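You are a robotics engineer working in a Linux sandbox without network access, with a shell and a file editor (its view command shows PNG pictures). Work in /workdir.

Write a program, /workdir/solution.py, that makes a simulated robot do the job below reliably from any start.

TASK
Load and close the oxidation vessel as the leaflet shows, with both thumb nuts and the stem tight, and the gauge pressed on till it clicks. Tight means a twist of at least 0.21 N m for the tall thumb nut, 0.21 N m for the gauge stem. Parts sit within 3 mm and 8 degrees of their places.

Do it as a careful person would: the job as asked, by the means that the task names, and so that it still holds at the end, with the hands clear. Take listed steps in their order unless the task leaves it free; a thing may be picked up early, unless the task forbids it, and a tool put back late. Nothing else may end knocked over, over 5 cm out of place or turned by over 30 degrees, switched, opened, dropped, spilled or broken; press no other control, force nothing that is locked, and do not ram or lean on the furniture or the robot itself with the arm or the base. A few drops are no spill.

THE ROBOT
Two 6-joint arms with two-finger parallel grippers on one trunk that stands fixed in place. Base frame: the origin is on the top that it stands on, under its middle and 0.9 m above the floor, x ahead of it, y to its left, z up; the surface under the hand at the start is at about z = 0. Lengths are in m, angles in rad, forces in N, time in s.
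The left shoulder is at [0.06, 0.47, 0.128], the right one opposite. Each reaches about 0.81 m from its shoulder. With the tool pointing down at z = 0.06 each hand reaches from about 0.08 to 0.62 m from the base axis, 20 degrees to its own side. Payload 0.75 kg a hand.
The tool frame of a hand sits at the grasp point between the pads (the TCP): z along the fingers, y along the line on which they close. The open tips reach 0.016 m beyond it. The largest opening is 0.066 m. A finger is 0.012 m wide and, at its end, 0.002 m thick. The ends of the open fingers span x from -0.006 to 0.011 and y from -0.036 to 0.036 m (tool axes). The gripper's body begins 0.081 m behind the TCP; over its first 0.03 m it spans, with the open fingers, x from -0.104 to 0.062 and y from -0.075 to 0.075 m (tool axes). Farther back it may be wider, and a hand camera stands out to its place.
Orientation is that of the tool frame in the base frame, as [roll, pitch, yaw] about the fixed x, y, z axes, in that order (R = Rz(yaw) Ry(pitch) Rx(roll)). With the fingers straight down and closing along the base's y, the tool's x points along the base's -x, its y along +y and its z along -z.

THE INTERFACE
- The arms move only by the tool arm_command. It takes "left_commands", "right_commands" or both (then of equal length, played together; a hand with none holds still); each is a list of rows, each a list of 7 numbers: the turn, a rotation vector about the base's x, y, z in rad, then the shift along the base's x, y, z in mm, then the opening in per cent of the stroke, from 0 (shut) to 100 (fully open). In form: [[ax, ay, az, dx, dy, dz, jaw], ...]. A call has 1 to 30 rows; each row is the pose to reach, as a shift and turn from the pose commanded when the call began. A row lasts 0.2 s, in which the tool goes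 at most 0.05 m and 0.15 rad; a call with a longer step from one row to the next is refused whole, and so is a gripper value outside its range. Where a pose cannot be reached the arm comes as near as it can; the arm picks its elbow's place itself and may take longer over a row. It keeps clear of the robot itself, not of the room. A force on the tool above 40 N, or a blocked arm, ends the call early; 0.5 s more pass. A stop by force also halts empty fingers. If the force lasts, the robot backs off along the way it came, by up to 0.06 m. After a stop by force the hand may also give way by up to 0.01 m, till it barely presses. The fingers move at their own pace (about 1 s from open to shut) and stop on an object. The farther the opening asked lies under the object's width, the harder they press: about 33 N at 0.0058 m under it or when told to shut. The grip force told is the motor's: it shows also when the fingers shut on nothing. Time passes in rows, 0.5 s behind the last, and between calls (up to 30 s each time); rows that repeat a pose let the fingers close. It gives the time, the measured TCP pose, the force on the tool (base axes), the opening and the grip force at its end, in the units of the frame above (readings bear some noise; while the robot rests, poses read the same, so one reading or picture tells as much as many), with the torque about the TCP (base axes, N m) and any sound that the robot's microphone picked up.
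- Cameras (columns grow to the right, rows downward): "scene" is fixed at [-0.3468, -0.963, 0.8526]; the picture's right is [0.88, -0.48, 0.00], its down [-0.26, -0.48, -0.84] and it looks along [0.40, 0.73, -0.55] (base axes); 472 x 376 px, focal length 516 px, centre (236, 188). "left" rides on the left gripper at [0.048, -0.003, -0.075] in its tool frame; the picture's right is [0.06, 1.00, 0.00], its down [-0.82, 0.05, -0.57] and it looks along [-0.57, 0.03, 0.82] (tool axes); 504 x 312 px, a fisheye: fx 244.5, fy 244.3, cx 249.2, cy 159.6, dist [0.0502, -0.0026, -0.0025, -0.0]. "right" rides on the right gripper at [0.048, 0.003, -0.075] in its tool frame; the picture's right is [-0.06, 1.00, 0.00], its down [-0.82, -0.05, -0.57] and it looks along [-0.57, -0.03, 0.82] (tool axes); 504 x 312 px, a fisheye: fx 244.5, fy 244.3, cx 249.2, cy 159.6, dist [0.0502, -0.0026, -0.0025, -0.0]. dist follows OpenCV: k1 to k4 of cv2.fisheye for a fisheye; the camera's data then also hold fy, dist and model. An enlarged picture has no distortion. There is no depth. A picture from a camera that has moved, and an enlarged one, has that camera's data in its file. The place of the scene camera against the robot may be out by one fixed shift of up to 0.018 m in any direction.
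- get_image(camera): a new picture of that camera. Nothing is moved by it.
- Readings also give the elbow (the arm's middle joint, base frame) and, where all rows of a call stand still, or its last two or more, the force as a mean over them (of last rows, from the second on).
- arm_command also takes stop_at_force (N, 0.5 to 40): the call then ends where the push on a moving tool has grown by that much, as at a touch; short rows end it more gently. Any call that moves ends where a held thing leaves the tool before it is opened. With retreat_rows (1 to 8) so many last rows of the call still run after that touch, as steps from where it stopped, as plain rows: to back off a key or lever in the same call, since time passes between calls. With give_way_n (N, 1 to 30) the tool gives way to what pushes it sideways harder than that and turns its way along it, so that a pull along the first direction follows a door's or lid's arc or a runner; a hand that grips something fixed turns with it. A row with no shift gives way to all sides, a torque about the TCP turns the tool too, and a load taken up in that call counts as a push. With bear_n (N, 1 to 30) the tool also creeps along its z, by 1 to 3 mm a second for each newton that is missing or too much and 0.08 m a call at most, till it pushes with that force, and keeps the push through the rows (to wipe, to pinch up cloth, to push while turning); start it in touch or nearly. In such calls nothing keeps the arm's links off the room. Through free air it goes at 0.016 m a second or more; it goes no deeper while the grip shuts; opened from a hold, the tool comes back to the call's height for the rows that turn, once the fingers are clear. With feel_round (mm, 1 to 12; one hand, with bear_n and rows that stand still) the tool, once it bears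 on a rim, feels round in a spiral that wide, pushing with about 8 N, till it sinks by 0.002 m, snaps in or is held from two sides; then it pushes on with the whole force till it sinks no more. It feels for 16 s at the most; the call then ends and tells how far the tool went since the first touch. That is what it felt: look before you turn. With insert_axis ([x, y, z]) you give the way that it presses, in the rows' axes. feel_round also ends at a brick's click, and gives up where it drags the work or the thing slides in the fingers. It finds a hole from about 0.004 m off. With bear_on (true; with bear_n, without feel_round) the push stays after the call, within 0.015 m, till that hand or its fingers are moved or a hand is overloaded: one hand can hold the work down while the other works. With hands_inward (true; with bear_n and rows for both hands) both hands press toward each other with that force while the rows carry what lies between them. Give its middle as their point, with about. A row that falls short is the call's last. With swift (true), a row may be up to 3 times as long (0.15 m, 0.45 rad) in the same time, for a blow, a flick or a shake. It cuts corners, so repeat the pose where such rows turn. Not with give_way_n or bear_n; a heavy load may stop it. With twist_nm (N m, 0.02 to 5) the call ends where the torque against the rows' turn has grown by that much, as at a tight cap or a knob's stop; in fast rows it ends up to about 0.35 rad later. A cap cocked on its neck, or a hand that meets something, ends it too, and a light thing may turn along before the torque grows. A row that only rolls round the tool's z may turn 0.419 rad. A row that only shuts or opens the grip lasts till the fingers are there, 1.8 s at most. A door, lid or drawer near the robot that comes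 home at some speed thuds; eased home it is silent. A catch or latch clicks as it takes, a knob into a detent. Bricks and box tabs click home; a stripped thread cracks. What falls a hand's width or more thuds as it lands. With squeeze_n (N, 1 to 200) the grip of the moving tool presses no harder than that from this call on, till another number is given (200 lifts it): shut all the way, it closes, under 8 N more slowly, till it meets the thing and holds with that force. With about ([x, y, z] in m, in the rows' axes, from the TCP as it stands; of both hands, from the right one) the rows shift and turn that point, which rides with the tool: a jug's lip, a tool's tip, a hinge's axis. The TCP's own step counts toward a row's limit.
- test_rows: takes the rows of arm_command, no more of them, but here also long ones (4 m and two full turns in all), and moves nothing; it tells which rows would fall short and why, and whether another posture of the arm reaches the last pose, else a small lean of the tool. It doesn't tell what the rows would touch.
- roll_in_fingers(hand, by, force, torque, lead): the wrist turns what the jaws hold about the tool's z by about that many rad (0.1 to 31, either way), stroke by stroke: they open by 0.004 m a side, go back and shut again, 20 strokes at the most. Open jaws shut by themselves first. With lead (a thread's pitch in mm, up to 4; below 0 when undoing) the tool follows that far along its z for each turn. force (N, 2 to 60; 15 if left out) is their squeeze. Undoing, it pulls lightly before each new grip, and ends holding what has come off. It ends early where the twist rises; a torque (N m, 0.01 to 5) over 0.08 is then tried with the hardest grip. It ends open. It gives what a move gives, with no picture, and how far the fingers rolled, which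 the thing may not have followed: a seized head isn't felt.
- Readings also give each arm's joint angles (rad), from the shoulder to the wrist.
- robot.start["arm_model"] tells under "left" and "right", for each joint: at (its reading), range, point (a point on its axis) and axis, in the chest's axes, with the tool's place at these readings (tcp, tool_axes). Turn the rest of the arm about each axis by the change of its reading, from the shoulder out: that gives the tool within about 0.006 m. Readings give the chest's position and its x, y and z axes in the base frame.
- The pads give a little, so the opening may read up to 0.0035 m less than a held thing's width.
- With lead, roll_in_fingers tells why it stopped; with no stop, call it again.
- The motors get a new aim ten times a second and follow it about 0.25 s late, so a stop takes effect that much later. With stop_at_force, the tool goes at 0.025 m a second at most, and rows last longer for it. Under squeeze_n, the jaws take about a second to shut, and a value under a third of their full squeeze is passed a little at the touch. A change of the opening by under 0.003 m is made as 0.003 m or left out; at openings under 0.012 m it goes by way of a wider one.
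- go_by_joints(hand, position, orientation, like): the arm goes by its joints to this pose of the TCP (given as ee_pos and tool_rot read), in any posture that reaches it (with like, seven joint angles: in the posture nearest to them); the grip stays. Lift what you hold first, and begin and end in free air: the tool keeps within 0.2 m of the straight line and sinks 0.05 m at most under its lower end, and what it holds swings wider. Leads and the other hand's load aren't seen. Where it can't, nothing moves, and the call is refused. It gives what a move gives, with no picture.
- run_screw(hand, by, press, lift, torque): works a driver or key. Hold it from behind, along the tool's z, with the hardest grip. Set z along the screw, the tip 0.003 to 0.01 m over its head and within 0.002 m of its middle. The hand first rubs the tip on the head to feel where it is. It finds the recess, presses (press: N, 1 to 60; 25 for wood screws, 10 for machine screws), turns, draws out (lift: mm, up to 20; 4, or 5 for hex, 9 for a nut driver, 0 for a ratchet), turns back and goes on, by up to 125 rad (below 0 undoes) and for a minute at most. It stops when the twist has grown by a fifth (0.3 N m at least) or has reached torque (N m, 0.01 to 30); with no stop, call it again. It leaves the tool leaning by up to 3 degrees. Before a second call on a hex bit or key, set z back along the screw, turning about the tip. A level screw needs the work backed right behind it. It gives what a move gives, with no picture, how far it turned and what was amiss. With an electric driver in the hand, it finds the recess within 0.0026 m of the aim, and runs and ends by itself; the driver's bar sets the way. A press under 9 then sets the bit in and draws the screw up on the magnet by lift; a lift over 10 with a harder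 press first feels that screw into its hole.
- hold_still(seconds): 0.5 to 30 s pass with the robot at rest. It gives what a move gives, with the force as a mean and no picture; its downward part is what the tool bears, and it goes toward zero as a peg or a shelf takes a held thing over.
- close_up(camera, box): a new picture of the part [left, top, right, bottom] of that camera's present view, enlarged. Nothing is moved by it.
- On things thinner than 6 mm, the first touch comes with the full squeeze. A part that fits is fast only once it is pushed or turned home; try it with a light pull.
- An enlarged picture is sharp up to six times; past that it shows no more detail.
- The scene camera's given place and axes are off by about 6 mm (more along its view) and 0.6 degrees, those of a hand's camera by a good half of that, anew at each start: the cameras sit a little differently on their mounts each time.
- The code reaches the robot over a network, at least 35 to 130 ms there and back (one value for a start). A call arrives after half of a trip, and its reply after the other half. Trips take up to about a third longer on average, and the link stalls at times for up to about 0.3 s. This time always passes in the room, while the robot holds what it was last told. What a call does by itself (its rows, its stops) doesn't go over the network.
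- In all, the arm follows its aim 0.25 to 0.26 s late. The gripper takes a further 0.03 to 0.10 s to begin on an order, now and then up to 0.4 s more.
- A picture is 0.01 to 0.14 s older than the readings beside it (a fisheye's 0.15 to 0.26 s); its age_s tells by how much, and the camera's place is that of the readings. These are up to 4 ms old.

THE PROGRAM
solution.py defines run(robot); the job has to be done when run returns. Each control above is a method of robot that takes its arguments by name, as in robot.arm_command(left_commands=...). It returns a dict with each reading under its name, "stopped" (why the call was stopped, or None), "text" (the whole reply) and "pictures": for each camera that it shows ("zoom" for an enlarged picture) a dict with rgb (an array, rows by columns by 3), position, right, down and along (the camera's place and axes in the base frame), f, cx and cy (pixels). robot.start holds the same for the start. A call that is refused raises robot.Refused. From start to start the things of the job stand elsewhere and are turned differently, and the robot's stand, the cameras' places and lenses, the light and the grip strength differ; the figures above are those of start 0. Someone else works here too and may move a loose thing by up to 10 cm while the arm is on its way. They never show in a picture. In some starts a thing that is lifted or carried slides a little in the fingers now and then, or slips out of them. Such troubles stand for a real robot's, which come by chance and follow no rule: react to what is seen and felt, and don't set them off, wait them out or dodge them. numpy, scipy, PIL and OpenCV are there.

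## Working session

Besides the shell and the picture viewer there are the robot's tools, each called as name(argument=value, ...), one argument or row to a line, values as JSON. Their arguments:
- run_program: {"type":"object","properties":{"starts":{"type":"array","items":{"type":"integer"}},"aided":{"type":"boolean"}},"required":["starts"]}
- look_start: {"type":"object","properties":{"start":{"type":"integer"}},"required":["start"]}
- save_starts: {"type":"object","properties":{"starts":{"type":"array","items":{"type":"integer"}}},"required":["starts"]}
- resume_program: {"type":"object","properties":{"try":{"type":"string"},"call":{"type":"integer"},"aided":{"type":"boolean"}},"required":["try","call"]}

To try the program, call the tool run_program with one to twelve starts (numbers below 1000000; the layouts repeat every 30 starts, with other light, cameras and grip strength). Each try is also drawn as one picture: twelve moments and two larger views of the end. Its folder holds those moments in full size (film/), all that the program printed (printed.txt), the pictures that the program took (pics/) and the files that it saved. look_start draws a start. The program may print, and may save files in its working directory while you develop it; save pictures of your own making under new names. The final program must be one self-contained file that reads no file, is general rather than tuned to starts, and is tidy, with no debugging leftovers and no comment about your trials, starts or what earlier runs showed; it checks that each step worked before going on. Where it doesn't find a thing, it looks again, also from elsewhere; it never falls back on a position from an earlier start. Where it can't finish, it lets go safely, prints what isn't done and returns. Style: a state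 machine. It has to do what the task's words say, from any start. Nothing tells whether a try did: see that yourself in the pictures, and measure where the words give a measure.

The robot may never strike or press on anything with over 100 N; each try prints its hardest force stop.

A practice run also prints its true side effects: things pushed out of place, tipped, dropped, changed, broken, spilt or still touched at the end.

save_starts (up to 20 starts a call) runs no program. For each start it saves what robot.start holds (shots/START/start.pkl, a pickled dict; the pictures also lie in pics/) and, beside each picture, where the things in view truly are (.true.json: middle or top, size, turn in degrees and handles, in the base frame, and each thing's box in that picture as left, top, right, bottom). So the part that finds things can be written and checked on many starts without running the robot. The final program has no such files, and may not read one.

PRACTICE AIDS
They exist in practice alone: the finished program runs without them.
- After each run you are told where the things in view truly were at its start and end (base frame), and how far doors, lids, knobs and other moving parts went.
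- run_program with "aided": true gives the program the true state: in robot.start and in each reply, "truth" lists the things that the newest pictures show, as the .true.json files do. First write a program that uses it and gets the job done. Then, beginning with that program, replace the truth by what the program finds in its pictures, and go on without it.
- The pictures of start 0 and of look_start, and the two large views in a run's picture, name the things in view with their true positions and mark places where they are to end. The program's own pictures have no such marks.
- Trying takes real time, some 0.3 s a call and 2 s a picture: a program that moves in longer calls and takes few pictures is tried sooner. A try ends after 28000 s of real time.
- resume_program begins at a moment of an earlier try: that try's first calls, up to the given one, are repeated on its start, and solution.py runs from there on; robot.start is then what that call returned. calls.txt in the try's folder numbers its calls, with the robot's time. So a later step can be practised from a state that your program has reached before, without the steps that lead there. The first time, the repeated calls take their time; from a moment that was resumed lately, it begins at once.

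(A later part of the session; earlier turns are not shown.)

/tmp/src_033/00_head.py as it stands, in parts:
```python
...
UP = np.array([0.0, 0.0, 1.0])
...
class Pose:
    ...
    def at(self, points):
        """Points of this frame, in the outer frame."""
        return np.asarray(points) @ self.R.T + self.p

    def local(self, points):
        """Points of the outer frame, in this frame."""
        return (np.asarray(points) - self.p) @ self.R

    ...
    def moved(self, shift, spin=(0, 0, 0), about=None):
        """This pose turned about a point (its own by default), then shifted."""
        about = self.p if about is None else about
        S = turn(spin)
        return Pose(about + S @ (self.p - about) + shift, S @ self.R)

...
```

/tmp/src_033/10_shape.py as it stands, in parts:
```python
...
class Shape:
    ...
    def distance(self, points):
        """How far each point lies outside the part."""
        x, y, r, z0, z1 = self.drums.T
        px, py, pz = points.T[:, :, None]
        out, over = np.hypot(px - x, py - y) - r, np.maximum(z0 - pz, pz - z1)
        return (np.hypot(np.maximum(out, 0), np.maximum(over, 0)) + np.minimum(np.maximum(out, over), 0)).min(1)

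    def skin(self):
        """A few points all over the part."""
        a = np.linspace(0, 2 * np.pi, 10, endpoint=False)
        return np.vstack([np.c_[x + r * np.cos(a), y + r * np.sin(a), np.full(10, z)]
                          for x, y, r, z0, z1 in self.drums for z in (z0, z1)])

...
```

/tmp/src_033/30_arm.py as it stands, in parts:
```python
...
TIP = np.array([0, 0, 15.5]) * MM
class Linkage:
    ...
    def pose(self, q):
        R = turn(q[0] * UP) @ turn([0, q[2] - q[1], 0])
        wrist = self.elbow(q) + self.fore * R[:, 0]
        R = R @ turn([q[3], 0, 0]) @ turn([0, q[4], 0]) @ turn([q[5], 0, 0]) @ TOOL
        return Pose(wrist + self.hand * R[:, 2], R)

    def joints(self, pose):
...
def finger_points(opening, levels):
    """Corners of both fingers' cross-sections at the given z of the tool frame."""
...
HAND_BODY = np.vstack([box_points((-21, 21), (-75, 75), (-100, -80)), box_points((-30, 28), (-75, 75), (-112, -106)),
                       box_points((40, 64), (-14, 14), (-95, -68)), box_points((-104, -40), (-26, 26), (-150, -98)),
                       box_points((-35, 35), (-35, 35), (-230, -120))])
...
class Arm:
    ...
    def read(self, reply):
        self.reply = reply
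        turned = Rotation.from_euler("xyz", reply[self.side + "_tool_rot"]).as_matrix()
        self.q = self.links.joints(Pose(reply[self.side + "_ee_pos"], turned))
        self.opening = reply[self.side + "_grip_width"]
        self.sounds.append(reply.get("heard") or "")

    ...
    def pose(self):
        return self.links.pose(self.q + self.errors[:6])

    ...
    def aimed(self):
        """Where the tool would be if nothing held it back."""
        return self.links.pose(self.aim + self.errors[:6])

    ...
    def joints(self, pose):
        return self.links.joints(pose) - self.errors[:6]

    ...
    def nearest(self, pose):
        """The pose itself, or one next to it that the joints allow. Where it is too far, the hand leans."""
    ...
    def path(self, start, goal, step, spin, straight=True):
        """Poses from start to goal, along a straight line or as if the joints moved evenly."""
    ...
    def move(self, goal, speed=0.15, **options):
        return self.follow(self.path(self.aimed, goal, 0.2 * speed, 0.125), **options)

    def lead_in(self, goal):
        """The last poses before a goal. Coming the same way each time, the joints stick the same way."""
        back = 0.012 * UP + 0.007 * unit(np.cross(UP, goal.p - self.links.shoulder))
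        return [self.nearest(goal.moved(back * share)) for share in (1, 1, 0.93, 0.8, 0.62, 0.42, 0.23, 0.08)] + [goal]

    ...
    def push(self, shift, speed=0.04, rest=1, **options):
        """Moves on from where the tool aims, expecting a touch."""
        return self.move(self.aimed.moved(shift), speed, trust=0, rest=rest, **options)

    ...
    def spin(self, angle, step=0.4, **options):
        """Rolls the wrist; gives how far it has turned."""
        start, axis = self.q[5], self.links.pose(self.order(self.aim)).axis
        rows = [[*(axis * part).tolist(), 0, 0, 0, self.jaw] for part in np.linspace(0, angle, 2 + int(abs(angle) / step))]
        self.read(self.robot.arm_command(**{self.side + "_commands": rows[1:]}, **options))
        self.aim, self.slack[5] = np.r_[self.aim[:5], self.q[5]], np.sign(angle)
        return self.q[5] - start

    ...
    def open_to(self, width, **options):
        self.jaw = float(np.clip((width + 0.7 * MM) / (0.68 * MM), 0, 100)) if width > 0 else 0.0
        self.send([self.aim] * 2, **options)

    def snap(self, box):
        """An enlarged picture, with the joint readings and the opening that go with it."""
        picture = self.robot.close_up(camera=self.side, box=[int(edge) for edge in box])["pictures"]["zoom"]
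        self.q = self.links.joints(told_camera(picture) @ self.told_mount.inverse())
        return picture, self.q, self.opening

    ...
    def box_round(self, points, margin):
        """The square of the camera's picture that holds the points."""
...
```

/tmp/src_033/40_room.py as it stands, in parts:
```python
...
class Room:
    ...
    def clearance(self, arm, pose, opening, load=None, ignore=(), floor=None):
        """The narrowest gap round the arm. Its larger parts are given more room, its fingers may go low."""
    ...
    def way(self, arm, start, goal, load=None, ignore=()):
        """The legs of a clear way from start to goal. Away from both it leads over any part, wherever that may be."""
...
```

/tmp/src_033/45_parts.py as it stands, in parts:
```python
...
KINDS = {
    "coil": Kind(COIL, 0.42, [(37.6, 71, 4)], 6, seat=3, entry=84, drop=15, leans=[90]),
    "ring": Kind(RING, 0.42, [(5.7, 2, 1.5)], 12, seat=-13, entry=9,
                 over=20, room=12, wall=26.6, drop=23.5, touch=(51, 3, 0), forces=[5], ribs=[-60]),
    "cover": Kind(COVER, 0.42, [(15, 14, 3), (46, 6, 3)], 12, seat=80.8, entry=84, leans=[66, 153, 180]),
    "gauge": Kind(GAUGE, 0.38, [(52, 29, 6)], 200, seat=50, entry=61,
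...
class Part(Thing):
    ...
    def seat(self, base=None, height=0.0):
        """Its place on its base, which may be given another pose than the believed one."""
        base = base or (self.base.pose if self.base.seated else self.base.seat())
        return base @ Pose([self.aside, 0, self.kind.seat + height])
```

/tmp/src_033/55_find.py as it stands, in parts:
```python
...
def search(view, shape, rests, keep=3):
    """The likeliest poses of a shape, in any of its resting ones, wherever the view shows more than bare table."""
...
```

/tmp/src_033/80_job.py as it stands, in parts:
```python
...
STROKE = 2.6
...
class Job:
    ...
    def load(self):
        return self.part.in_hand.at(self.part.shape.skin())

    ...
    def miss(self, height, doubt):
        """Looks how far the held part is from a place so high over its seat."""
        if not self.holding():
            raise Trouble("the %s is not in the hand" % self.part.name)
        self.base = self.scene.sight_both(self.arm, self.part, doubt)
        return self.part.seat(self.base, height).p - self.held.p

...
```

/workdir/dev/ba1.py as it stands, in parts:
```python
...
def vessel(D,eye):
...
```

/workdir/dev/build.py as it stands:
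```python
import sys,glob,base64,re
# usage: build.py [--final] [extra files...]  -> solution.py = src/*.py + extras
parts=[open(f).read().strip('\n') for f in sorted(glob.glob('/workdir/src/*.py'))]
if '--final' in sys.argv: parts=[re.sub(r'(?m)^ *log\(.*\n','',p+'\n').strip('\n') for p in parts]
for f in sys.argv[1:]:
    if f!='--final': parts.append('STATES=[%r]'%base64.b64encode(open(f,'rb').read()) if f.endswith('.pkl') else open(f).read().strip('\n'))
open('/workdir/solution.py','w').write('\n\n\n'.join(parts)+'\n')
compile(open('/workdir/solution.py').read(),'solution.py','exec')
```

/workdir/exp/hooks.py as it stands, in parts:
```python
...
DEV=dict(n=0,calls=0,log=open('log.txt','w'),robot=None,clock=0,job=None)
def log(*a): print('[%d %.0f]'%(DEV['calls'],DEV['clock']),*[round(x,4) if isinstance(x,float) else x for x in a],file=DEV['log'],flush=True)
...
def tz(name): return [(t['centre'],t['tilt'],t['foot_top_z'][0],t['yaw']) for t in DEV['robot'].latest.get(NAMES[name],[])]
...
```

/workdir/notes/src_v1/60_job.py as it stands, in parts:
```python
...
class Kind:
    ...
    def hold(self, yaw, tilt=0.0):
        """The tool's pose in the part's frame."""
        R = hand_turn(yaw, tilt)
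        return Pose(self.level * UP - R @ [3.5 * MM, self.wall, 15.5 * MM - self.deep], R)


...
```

```bash
cd /workdir; ls runs/033_start54/cp | grep -E "^04[012]"; sed -n 415,427p runs/033_start54/calls.txt | cut -c1-200; cat > exp/e40.py <<'EOF'
def prepare(job):
    arm=job.arm; part=job.part; arm.read(arm.robot.start); arm.aim=arm.q; DEV['calls']=420
    def see(tag):
        pic=arm.snap(arm.box_round(part.seat().at(part.shape.skin()),.02))[0]; cv2.imwrite('s_%s.png'%tag,pic['rgb'][:,:,::-1])
        print(tag,[t for t in tz('nut') if t[0][1]>-.2],(arm.pose.at([0,0,.0115])*1000).round(1),round(arm.opening,4),arm.reply[arm.side+'_wrist_force'])
    see('0'); arm.open_to(job.move.hold.width+.009); see('1'); arm.spin(-STROKE-arm.q[5]); see('2')
    arm.push(-STROKE/np.pi*part.kind.thread/part.kind.turns*UP,rest=0); arm.open_to(0,squeeze_n=12); see('3')
    for k in range(4,8): arm.spin(1.29,.4,twist_nm=.15); see(str(k))
    job.state=None
EOF
python3 dev/build.py exp/hooks.py runs/033_start54/cp/0414_screw_nut.pkl exp/e40.py
```

```text
0412_insert_nut.pkl
0414_screw_nut.pkl
0425_recover_nut.pkl
0428_check_nut.pkl
0429_find_nut.pkl
0429_recover_nut.pkl
415 811.9 s arm_command
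416 812.9 s arm_command
417 816.0 s arm_command
418 816.8 s arm_command
419 818.1 s arm_command
420 821.3 s arm_command
421 822.2 s arm_command
422 825.4 s arm_command
423 826.2 s arm_command
424 828.9 s arm_command
425 832.1 s arm_command
426 833.4 s arm_command
427 835.0 s arm_command
```

resume_program(
  try="033_start54",
  call=420,
  aided=true,
)

```text
start 54: the program ran to its end; ended at 835 s after 16 calls; force stops 0; side effects: none; picture: runs/034_start54/film.png
truly, at the start (base frame, m): glass liner middle [0.498, 0.248, 0.042], turned 18.0 degrees; copper coil middle [0.211, 0.311, 0.037], turned -9.0 degrees; white liner cover middle [0.48, 0.032, 0.009], turned 29.0 degrees; hold-down spring middle [0.258, 0.015, 0.008], turned 6.0 degrees; black seal ring middle [0.163, 0.171, 0.018], turned -111.0 degrees; steel vessel head middle [0.146, -0.273, 0.025], turned 89.0 degrees; steel washer middle [0.138, 0.105, 0.017], turned -111.0 degrees; steel washer middle [0.121, 0.058, 0.017], turned -111.0 degrees; copper gasket middle [0.245, -0.262, 0.017], turned -90.0 degrees; tall thumb nut middle [0.341, -0.256, 0.012], turned 29.0 degrees; tall thumb nut middle [0.343, -0.384, 0.014], turned -48.0 degrees; gauge stem middle [0.42, -0.145, 0.012], turned 111.0 degrees; pressure gauge middle [0.44, -0.053, 0.02], turned 153.0 degrees; rib board middle [0.142, 0.114, 0.008], turned -111.0 degrees; peg board middle [0.245, -0.25, 0.011], turned -90.0 degrees; leaflet middle [0.661, -0.174, 0.133], turned -93.0 degrees
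truly, at the end (base frame, m): glass liner middle [0.177, -0.039, 0.023], turned 96.0 degrees; copper coil middle [0.211, 0.311, 0.037], turned -9.0 degrees; white liner cover middle [0.48, 0.032, 0.009], turned 29.0 degrees; hold-down spring middle [-0.075, -0.232, 0.011], turned -117.0 degrees; black seal ring middle [0.242, 0.063, 0.002], turned -80.0 degrees; steel vessel head middle [0.341, -0.03, 0.113], turned -90.0 degrees; steel washer middle [0.422, 0.01, 0.001], turned 42.0 degrees; steel washer middle [0.116, 0.044, 0.013], turned -97.0 degrees; copper gasket middle [0.245, -0.262, 0.017], turned -90.0 degrees; tall thumb nut middle [0.356, 0.062, 0.012], turned -163.0 degrees; tall thumb nut middle [0.343, -0.384, 0.014], turned -48.0 degrees; gauge stem middle [0.42, -0.145, 0.012], turned 111.0 degrees; pressure gauge middle [0.44, -0.053, 0.02], turned 153.0 degrees; rib board middle [0.142, 0.115, 0.008], turned -111.0 degrees; peg board middle [0.245, -0.25, 0.011], turned -90.0 degrees; steel ball pot middle [0.357, -0.652, 0.016], turned -78.0 degrees
0 [([0.338, 0.03, 0.13], 2, 0.11, -42.0)] [337.6  27.2 140.9] 0.027 [-0.9, -0.5, -0.5]
1 [([0.278, 0.027, 0.035], 140, 0.009, -166.0)] [337.1  27.7 140.9] 0.036 [-4.1, 4.9, -1.7]
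2 [([0.356, 0.062, 0.012], 78, -0.011, -163.0)] [339.7  28.2 144.1] 0.036 [-3.3, 5.7, -2.6]
3 [([0.356, 0.062, 0.012], 78, -0.011, -163.0)] [339.6  27.3 143.3] 0.0 [-1.3, 1.5, 0.0]
4 [([0.356, 0.062, 0.012], 78, -0.011, -163.0)] [339.6  26.3 138.1] 0.0 [3.5, -5.1, 1.4]
5 [([0.356, 0.062, 0.012], 78, -0.011, -163.0)] [338.2  25.3 135.9] 0.0 [3.5, -3.9, 1.0]
6 [([0.356, 0.062, 0.012], 78, -0.011, -163.0)] [335.5  26.1 139.2] 0.0 [-3.5, 3.3, -1.7]
7 [([0.356, 0.062, 0.012], 78, -0.011, -163.0)] [336.4  27.5 143.5] 0.0 [-4.2, 6.2, -1.6]
```

```bash
cd /workdir; cat > dev/ins.py <<'EOF'
import sys,glob,re,numpy as np
R={}
for f in sorted(sum([glob.glob('/workdir/runs/%s_*/log.txt'%r) for r in sys.argv[1].split(',')],[])):
    L=open(f).read().split('\n'); st=re.search(r'start(\d+)',f)[1]; last=None; V=None
    for l in L:
        m=re.search(r'TRUTH check head \[\(\[([^\]]*)\]',l)
        if m: V=np.array(eval(m[1]))
        m=re.search(r'\] miss \[([^\]]*)\]',l)
        if m: miss=-np.array(m[1].split(),float)
        m=re.search(r'lowered \[([^\]]*)\] wanted (\S+) \S+ (.*)',l)
        if m: last=(np.array(m[1].split(),float),float(m[2]),eval(m[3]))
        m=re.search(r'TRUTH insert (\w+) (.*)',l)
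        if m and last and re.search(sys.argv[2],m[1]):
            T=eval(m[2]); s=''
            if V is not None and T:
                d=min((np.array(t[0])-V-[0,y,0] for t in T for y in(0,.062,-.062) if t[2]>.095),key=lambda d:np.hypot(*d[:2]),default=None); s='' if d is None else '%d,%d'%tuple((d[:2]*1000).round())
            R.setdefault(m[1],[]).append('%s:%.1f>%.1f/%.1f(%s)F%.0f'%(st,np.hypot(*miss[:2]),np.hypot(*last[0][:2]),last[0][2]-last[1],s,last[2][2]))
for k,v in R.items(): print(k,' '.join(v))
EOF
python3 dev/ins.py 031,033 "nut|stem|gauge"
```

```text
nut 31:0.1>0.4/-2.0(-1,-1)F9 34:0.2>0.4/-0.3(-1,-1)F2 34:0.3>0.6/-1.4(0,0)F9 35:0.5>1.2/1.4(0,1)F6 35:0.2>0.5/2.3(0,1)F11 39:0.5>1.3/-4.5(0,1)F7 39:0.4>0.7/-2.1(0,1)F10 40:0.4>0.8/-1.6(-1,0)F-0 40:0.4>0.7/-1.8(-1,0)F4 44:0.5>1.3/-1.8(0,1)F4 44:0.5>0.4/-0.9(0,1)F11 47:0.5>1.4/-3.1(-1,-2)F10 47:0.5>0.6/-1.7(0,1)F8 49:0.7>1.4/-2.2(0,1)F7 49:0.3>0.5/-0.5(0,1)F14 52:0.5>0.7/-2.2(0,0)F8 52:0.4>0.8/-1.5(0,0)F2 55:0.2>1.2/-2.0(0,1)F9 55:0.4>0.5/-1.7(0,1)F6 38:0.3>1.0/-1.5(-1,-1)F2 38:0.8>0.6/-1.2(-1,-1)F12 41:0.5>1.5/1.5(0,1)F12 41:0.6>1.1/2.9(0,1)F7 42:0.4>0.3/-1.1(0,-1)F10 42:0.7>0.9/-1.5(0,-1)F5 43:0.6>1.4/-2.3(0,1)F7 43:0.5>0.8/-1.2(0,1)F2 45:0.5>1.2/-1.1(1,0)F11 45:0.6>0.8/0.4(1,0)F4 46:0.3>1.5/0.1(-1,0)F9 46:0.5>1.7/1.7(-1,0)F12 50:0.3>1.1/-1.9(1,0)F4 50:0.4>0.8/-1.4(1,0)F9 51:0.5>0.8/-0.5(0,1)F7 51:0.3>0.7/0.2(0,1)F7 53:0.8>0.7/2.3(0,0)F12 53:0.1>0.2/3.3(0,0)F7 54:0.6>1.6/1.8(0,-3)F2 54:0.2>1.5/1.5(-1,0)F12
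stem 34:0.4>0.2/0.6(0,0)F6 35:0.4>0.2/0.1(1,2)F4 39:0.3>0.5/-0.8(0,0)F3 40:0.2>0.2/-0.0(0,0)F2 44:0.5>0.2/0.6(0,0)F4 47:0.6>0.3/0.5(0,0)F6 49:0.3>0.5/0.3(0,0)F12 52:0.3>0.3/0.3(0,0)F11 55:0.3>0.2/0.5(0,0)F3 38:0.4>0.5/1.0(0,-2)F5 42:0.5>0.3/1.3(1,-2)F6 43:0.3>0.2/0.7(0,0)F12 45:0.7>0.1/1.0(1,-2)F9 46:0.6>0.3/-3.0(-1,-1)F0 50:0.6>1.1/2.9(1,0)F3 51:0.2>0.7/0.0(-2,2)F7 53:0.1>0.4/-0.0(0,0)F4 54:0.4>0.2/0.7(0,-1)F4
gauge 39:0.1>0.3/1.7(0,1)F17 40:0.3>0.2/2.1(0,0)F5 44:0.4>0.2/1.9(0,0)F4 47:0.5>0.3/2.0(0,0)F3 38:0.3>0.3/2.0(0,-3)F5 42:0.1>0.3/2.1(0,-2)F3 43:0.4>0.4/1.8(0,0)F4 45:0.5>0.1/2.3(1,-3)F7 46:0.6>0.2/1.0(-1,-1)F4 50:0.7>0.1/2.1(1,-1)F4 51:0.1>0.8/3.0(-1,3)F1 53:0.6>0.3/2.0(0,0)F4 54:0.7>0.5/2.1(-1,-1)F5
```

```bash
cd /workdir; cat > dev/cp.py <<'EOF'
# load_cp(run, call) -> job from a checkpoint, offline
exec(open('/workdir/dev/sv.py').read())
import io
class _R:
    class Refused(Exception): pass
def load_cp(run,tag):
    f=sorted(glob.glob('/workdir/runs/%s*/cp/%s*.pkl'%(run,tag)))[0]
    S={**globals(),**{'K'+k:v for k,v in KINDS.items()},'robot':_R,'refused':_R.Refused}
    class U(pickle.Unpickler):
        def persistent_load(s,k): return S[k] if isinstance(k,str) else {**k[1],'rgb':cv2.imdecode(k[2],1)}
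        def find_class(s,m,n): return globals()[n] if n in globals() and isinstance(globals()[n],type) else super().find_class(m,n)
    return U(open(f,'rb')).load()[1]
EOF
cat > /tmp/t2.py <<'EOF'
exec(open('/workdir/dev/cp.py').read())
job=load_cp('033_start54','1007_reach'); arm,part,hold,sc=job.arm,job.part,job.move.hold,job.scene
tool=part.pose@hold; near=0.006+max((tool.at(TIP)-part.skin)@tool.axis)
goal=arm.nearest(tool.moved(-(near+.035)*tool.axis)); last=arm.lead_in(goal)
print(arm.aimed.p,arm.aimed.R[:,0],last[0].p,last[0].R[:,0],part.middle,sc.vessel.pose.p)
for a,b,st in sc.way(arm,arm.aimed,last[0]):
    print('leg',a.p,b.p,st)
    for p in arm.path(a,b,.04,.13,st):
        P=p.at(HAND_BODY); d=sc.distance(P); F=p.at(np.vstack(finger_points(.066,(15.5,2,-16,-42,-60))))
        print(p.p.round(3),arm.joints(p).round(2),'clear %.3f'%sc.clearance(arm,p,.066),'body %.3f'%d.min(),(HAND_BODY[d.argmin()]*1000).round(),'fing %.3f'%sc.distance(F).min(),'stem in tool',(p.local(sc.vessel.pose.p+[0,0,.191])*1000).round())
EOF
python3 /tmp/t2.py; ls runs/033_start54/film | head -20
```

```text
[ 0.3366 -0.0337  0.2323] [ 0.3908 -0.9202 -0.0208] [ 0.4384 -0.0651  0.1101] [ 0.2491 -0.9336 -0.2576] [ 0.4392 -0.0553  0.0176] [ 0.3394 -0.0333  0.    ]
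leg [ 0.3366 -0.0337  0.2323] [ 0.3152 -0.0675  0.2323] True
[ 0.326 -0.051  0.232] [ 1.01  0.88  0.64  0.    1.75 -1.01] clear 0.024 body 0.256 [-21.  75. -80.] fing 0.024 stem in tool [-10. -18.  42.]
[ 0.315 -0.067  0.232] [ 1.01  0.97  0.8   0.    1.69 -1.01] clear 0.025 body 0.250 [-21.  75. -80.] fing 0.025 stem in tool [-21. -34.  43.]
leg [ 0.3152 -0.0675  0.2323] [ 0.4111 -0.0944  0.1101] False
[ 0.335 -0.068  0.207] [ 0.96  0.95  0.86  0.05  1.6  -1.05] clear 0.022 body 0.264 [-21.  75. -80.] fing 0.023 stem in tool [-29. -17.  19.]
[ 0.355 -0.071  0.182] [ 0.9   0.94  0.91  0.1   1.51 -1.09] clear 0.038 body 0.072 [-21.  11. -80.] fing 0.038 stem in tool [-42.   0.  -4.]
[ 0.374 -0.076  0.158] [ 0.85  0.92  0.97  0.15  1.42 -1.13] clear 0.025 body 0.057 [-21.  11. -80.] fing 0.025 stem in tool [-57.  18. -24.]
[ 0.393 -0.084  0.134] [ 0.79  0.9   1.02  0.2   1.33 -1.17] clear 0.017 body 0.050 [-61.  26. -98.] fing 0.017 stem in tool [-75.  36. -42.]
[ 0.411 -0.094  0.11 ] [ 0.74  0.88  1.08  0.25  1.25 -1.21] clear 0.021 body 0.041 [-104.   26.  -98.] fing 0.021 stem in tool [-96.  54. -58.]
leg [ 0.4111 -0.0944  0.1101] [ 0.4384 -0.0651  0.1101] True
[ 0.425 -0.08   0.11 ] [ 0.74  0.8   0.95  0.25  1.3  -1.19] clear 0.035 body 0.048 [-83.  26. -98.] fing 0.035 stem in tool [-86.  71. -61.]
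[ 0.438 -0.065  0.11 ] [ 0.74  0.72  0.8   0.24  1.36 -1.17] clear 0.034 body 0.049 [-21.  75. -80.] fing 0.036 stem in tool [-75.  88. -63.]
00_0s.png
01_49s.png
02_126s.png
03_191s.png
04_311s.png
05_432s.png
06_677s.png
07_929s.png
08_1148s.png
09_1342s.png
10_1657s.png
11_1863s.png
```

```bash
cd /workdir; wc -l src/*
```

```text
   99 src/00_head.py
  131 src/10_shape.py
  237 src/20_vision.py
  269 src/30_arm.py
  127 src/40_room.py
   97 src/45_parts.py
   23 src/50_survey.py
  103 src/55_find.py
  178 src/60_scene.py
  173 src/70_plan.py
  428 src/80_job.py
 1865 total
```

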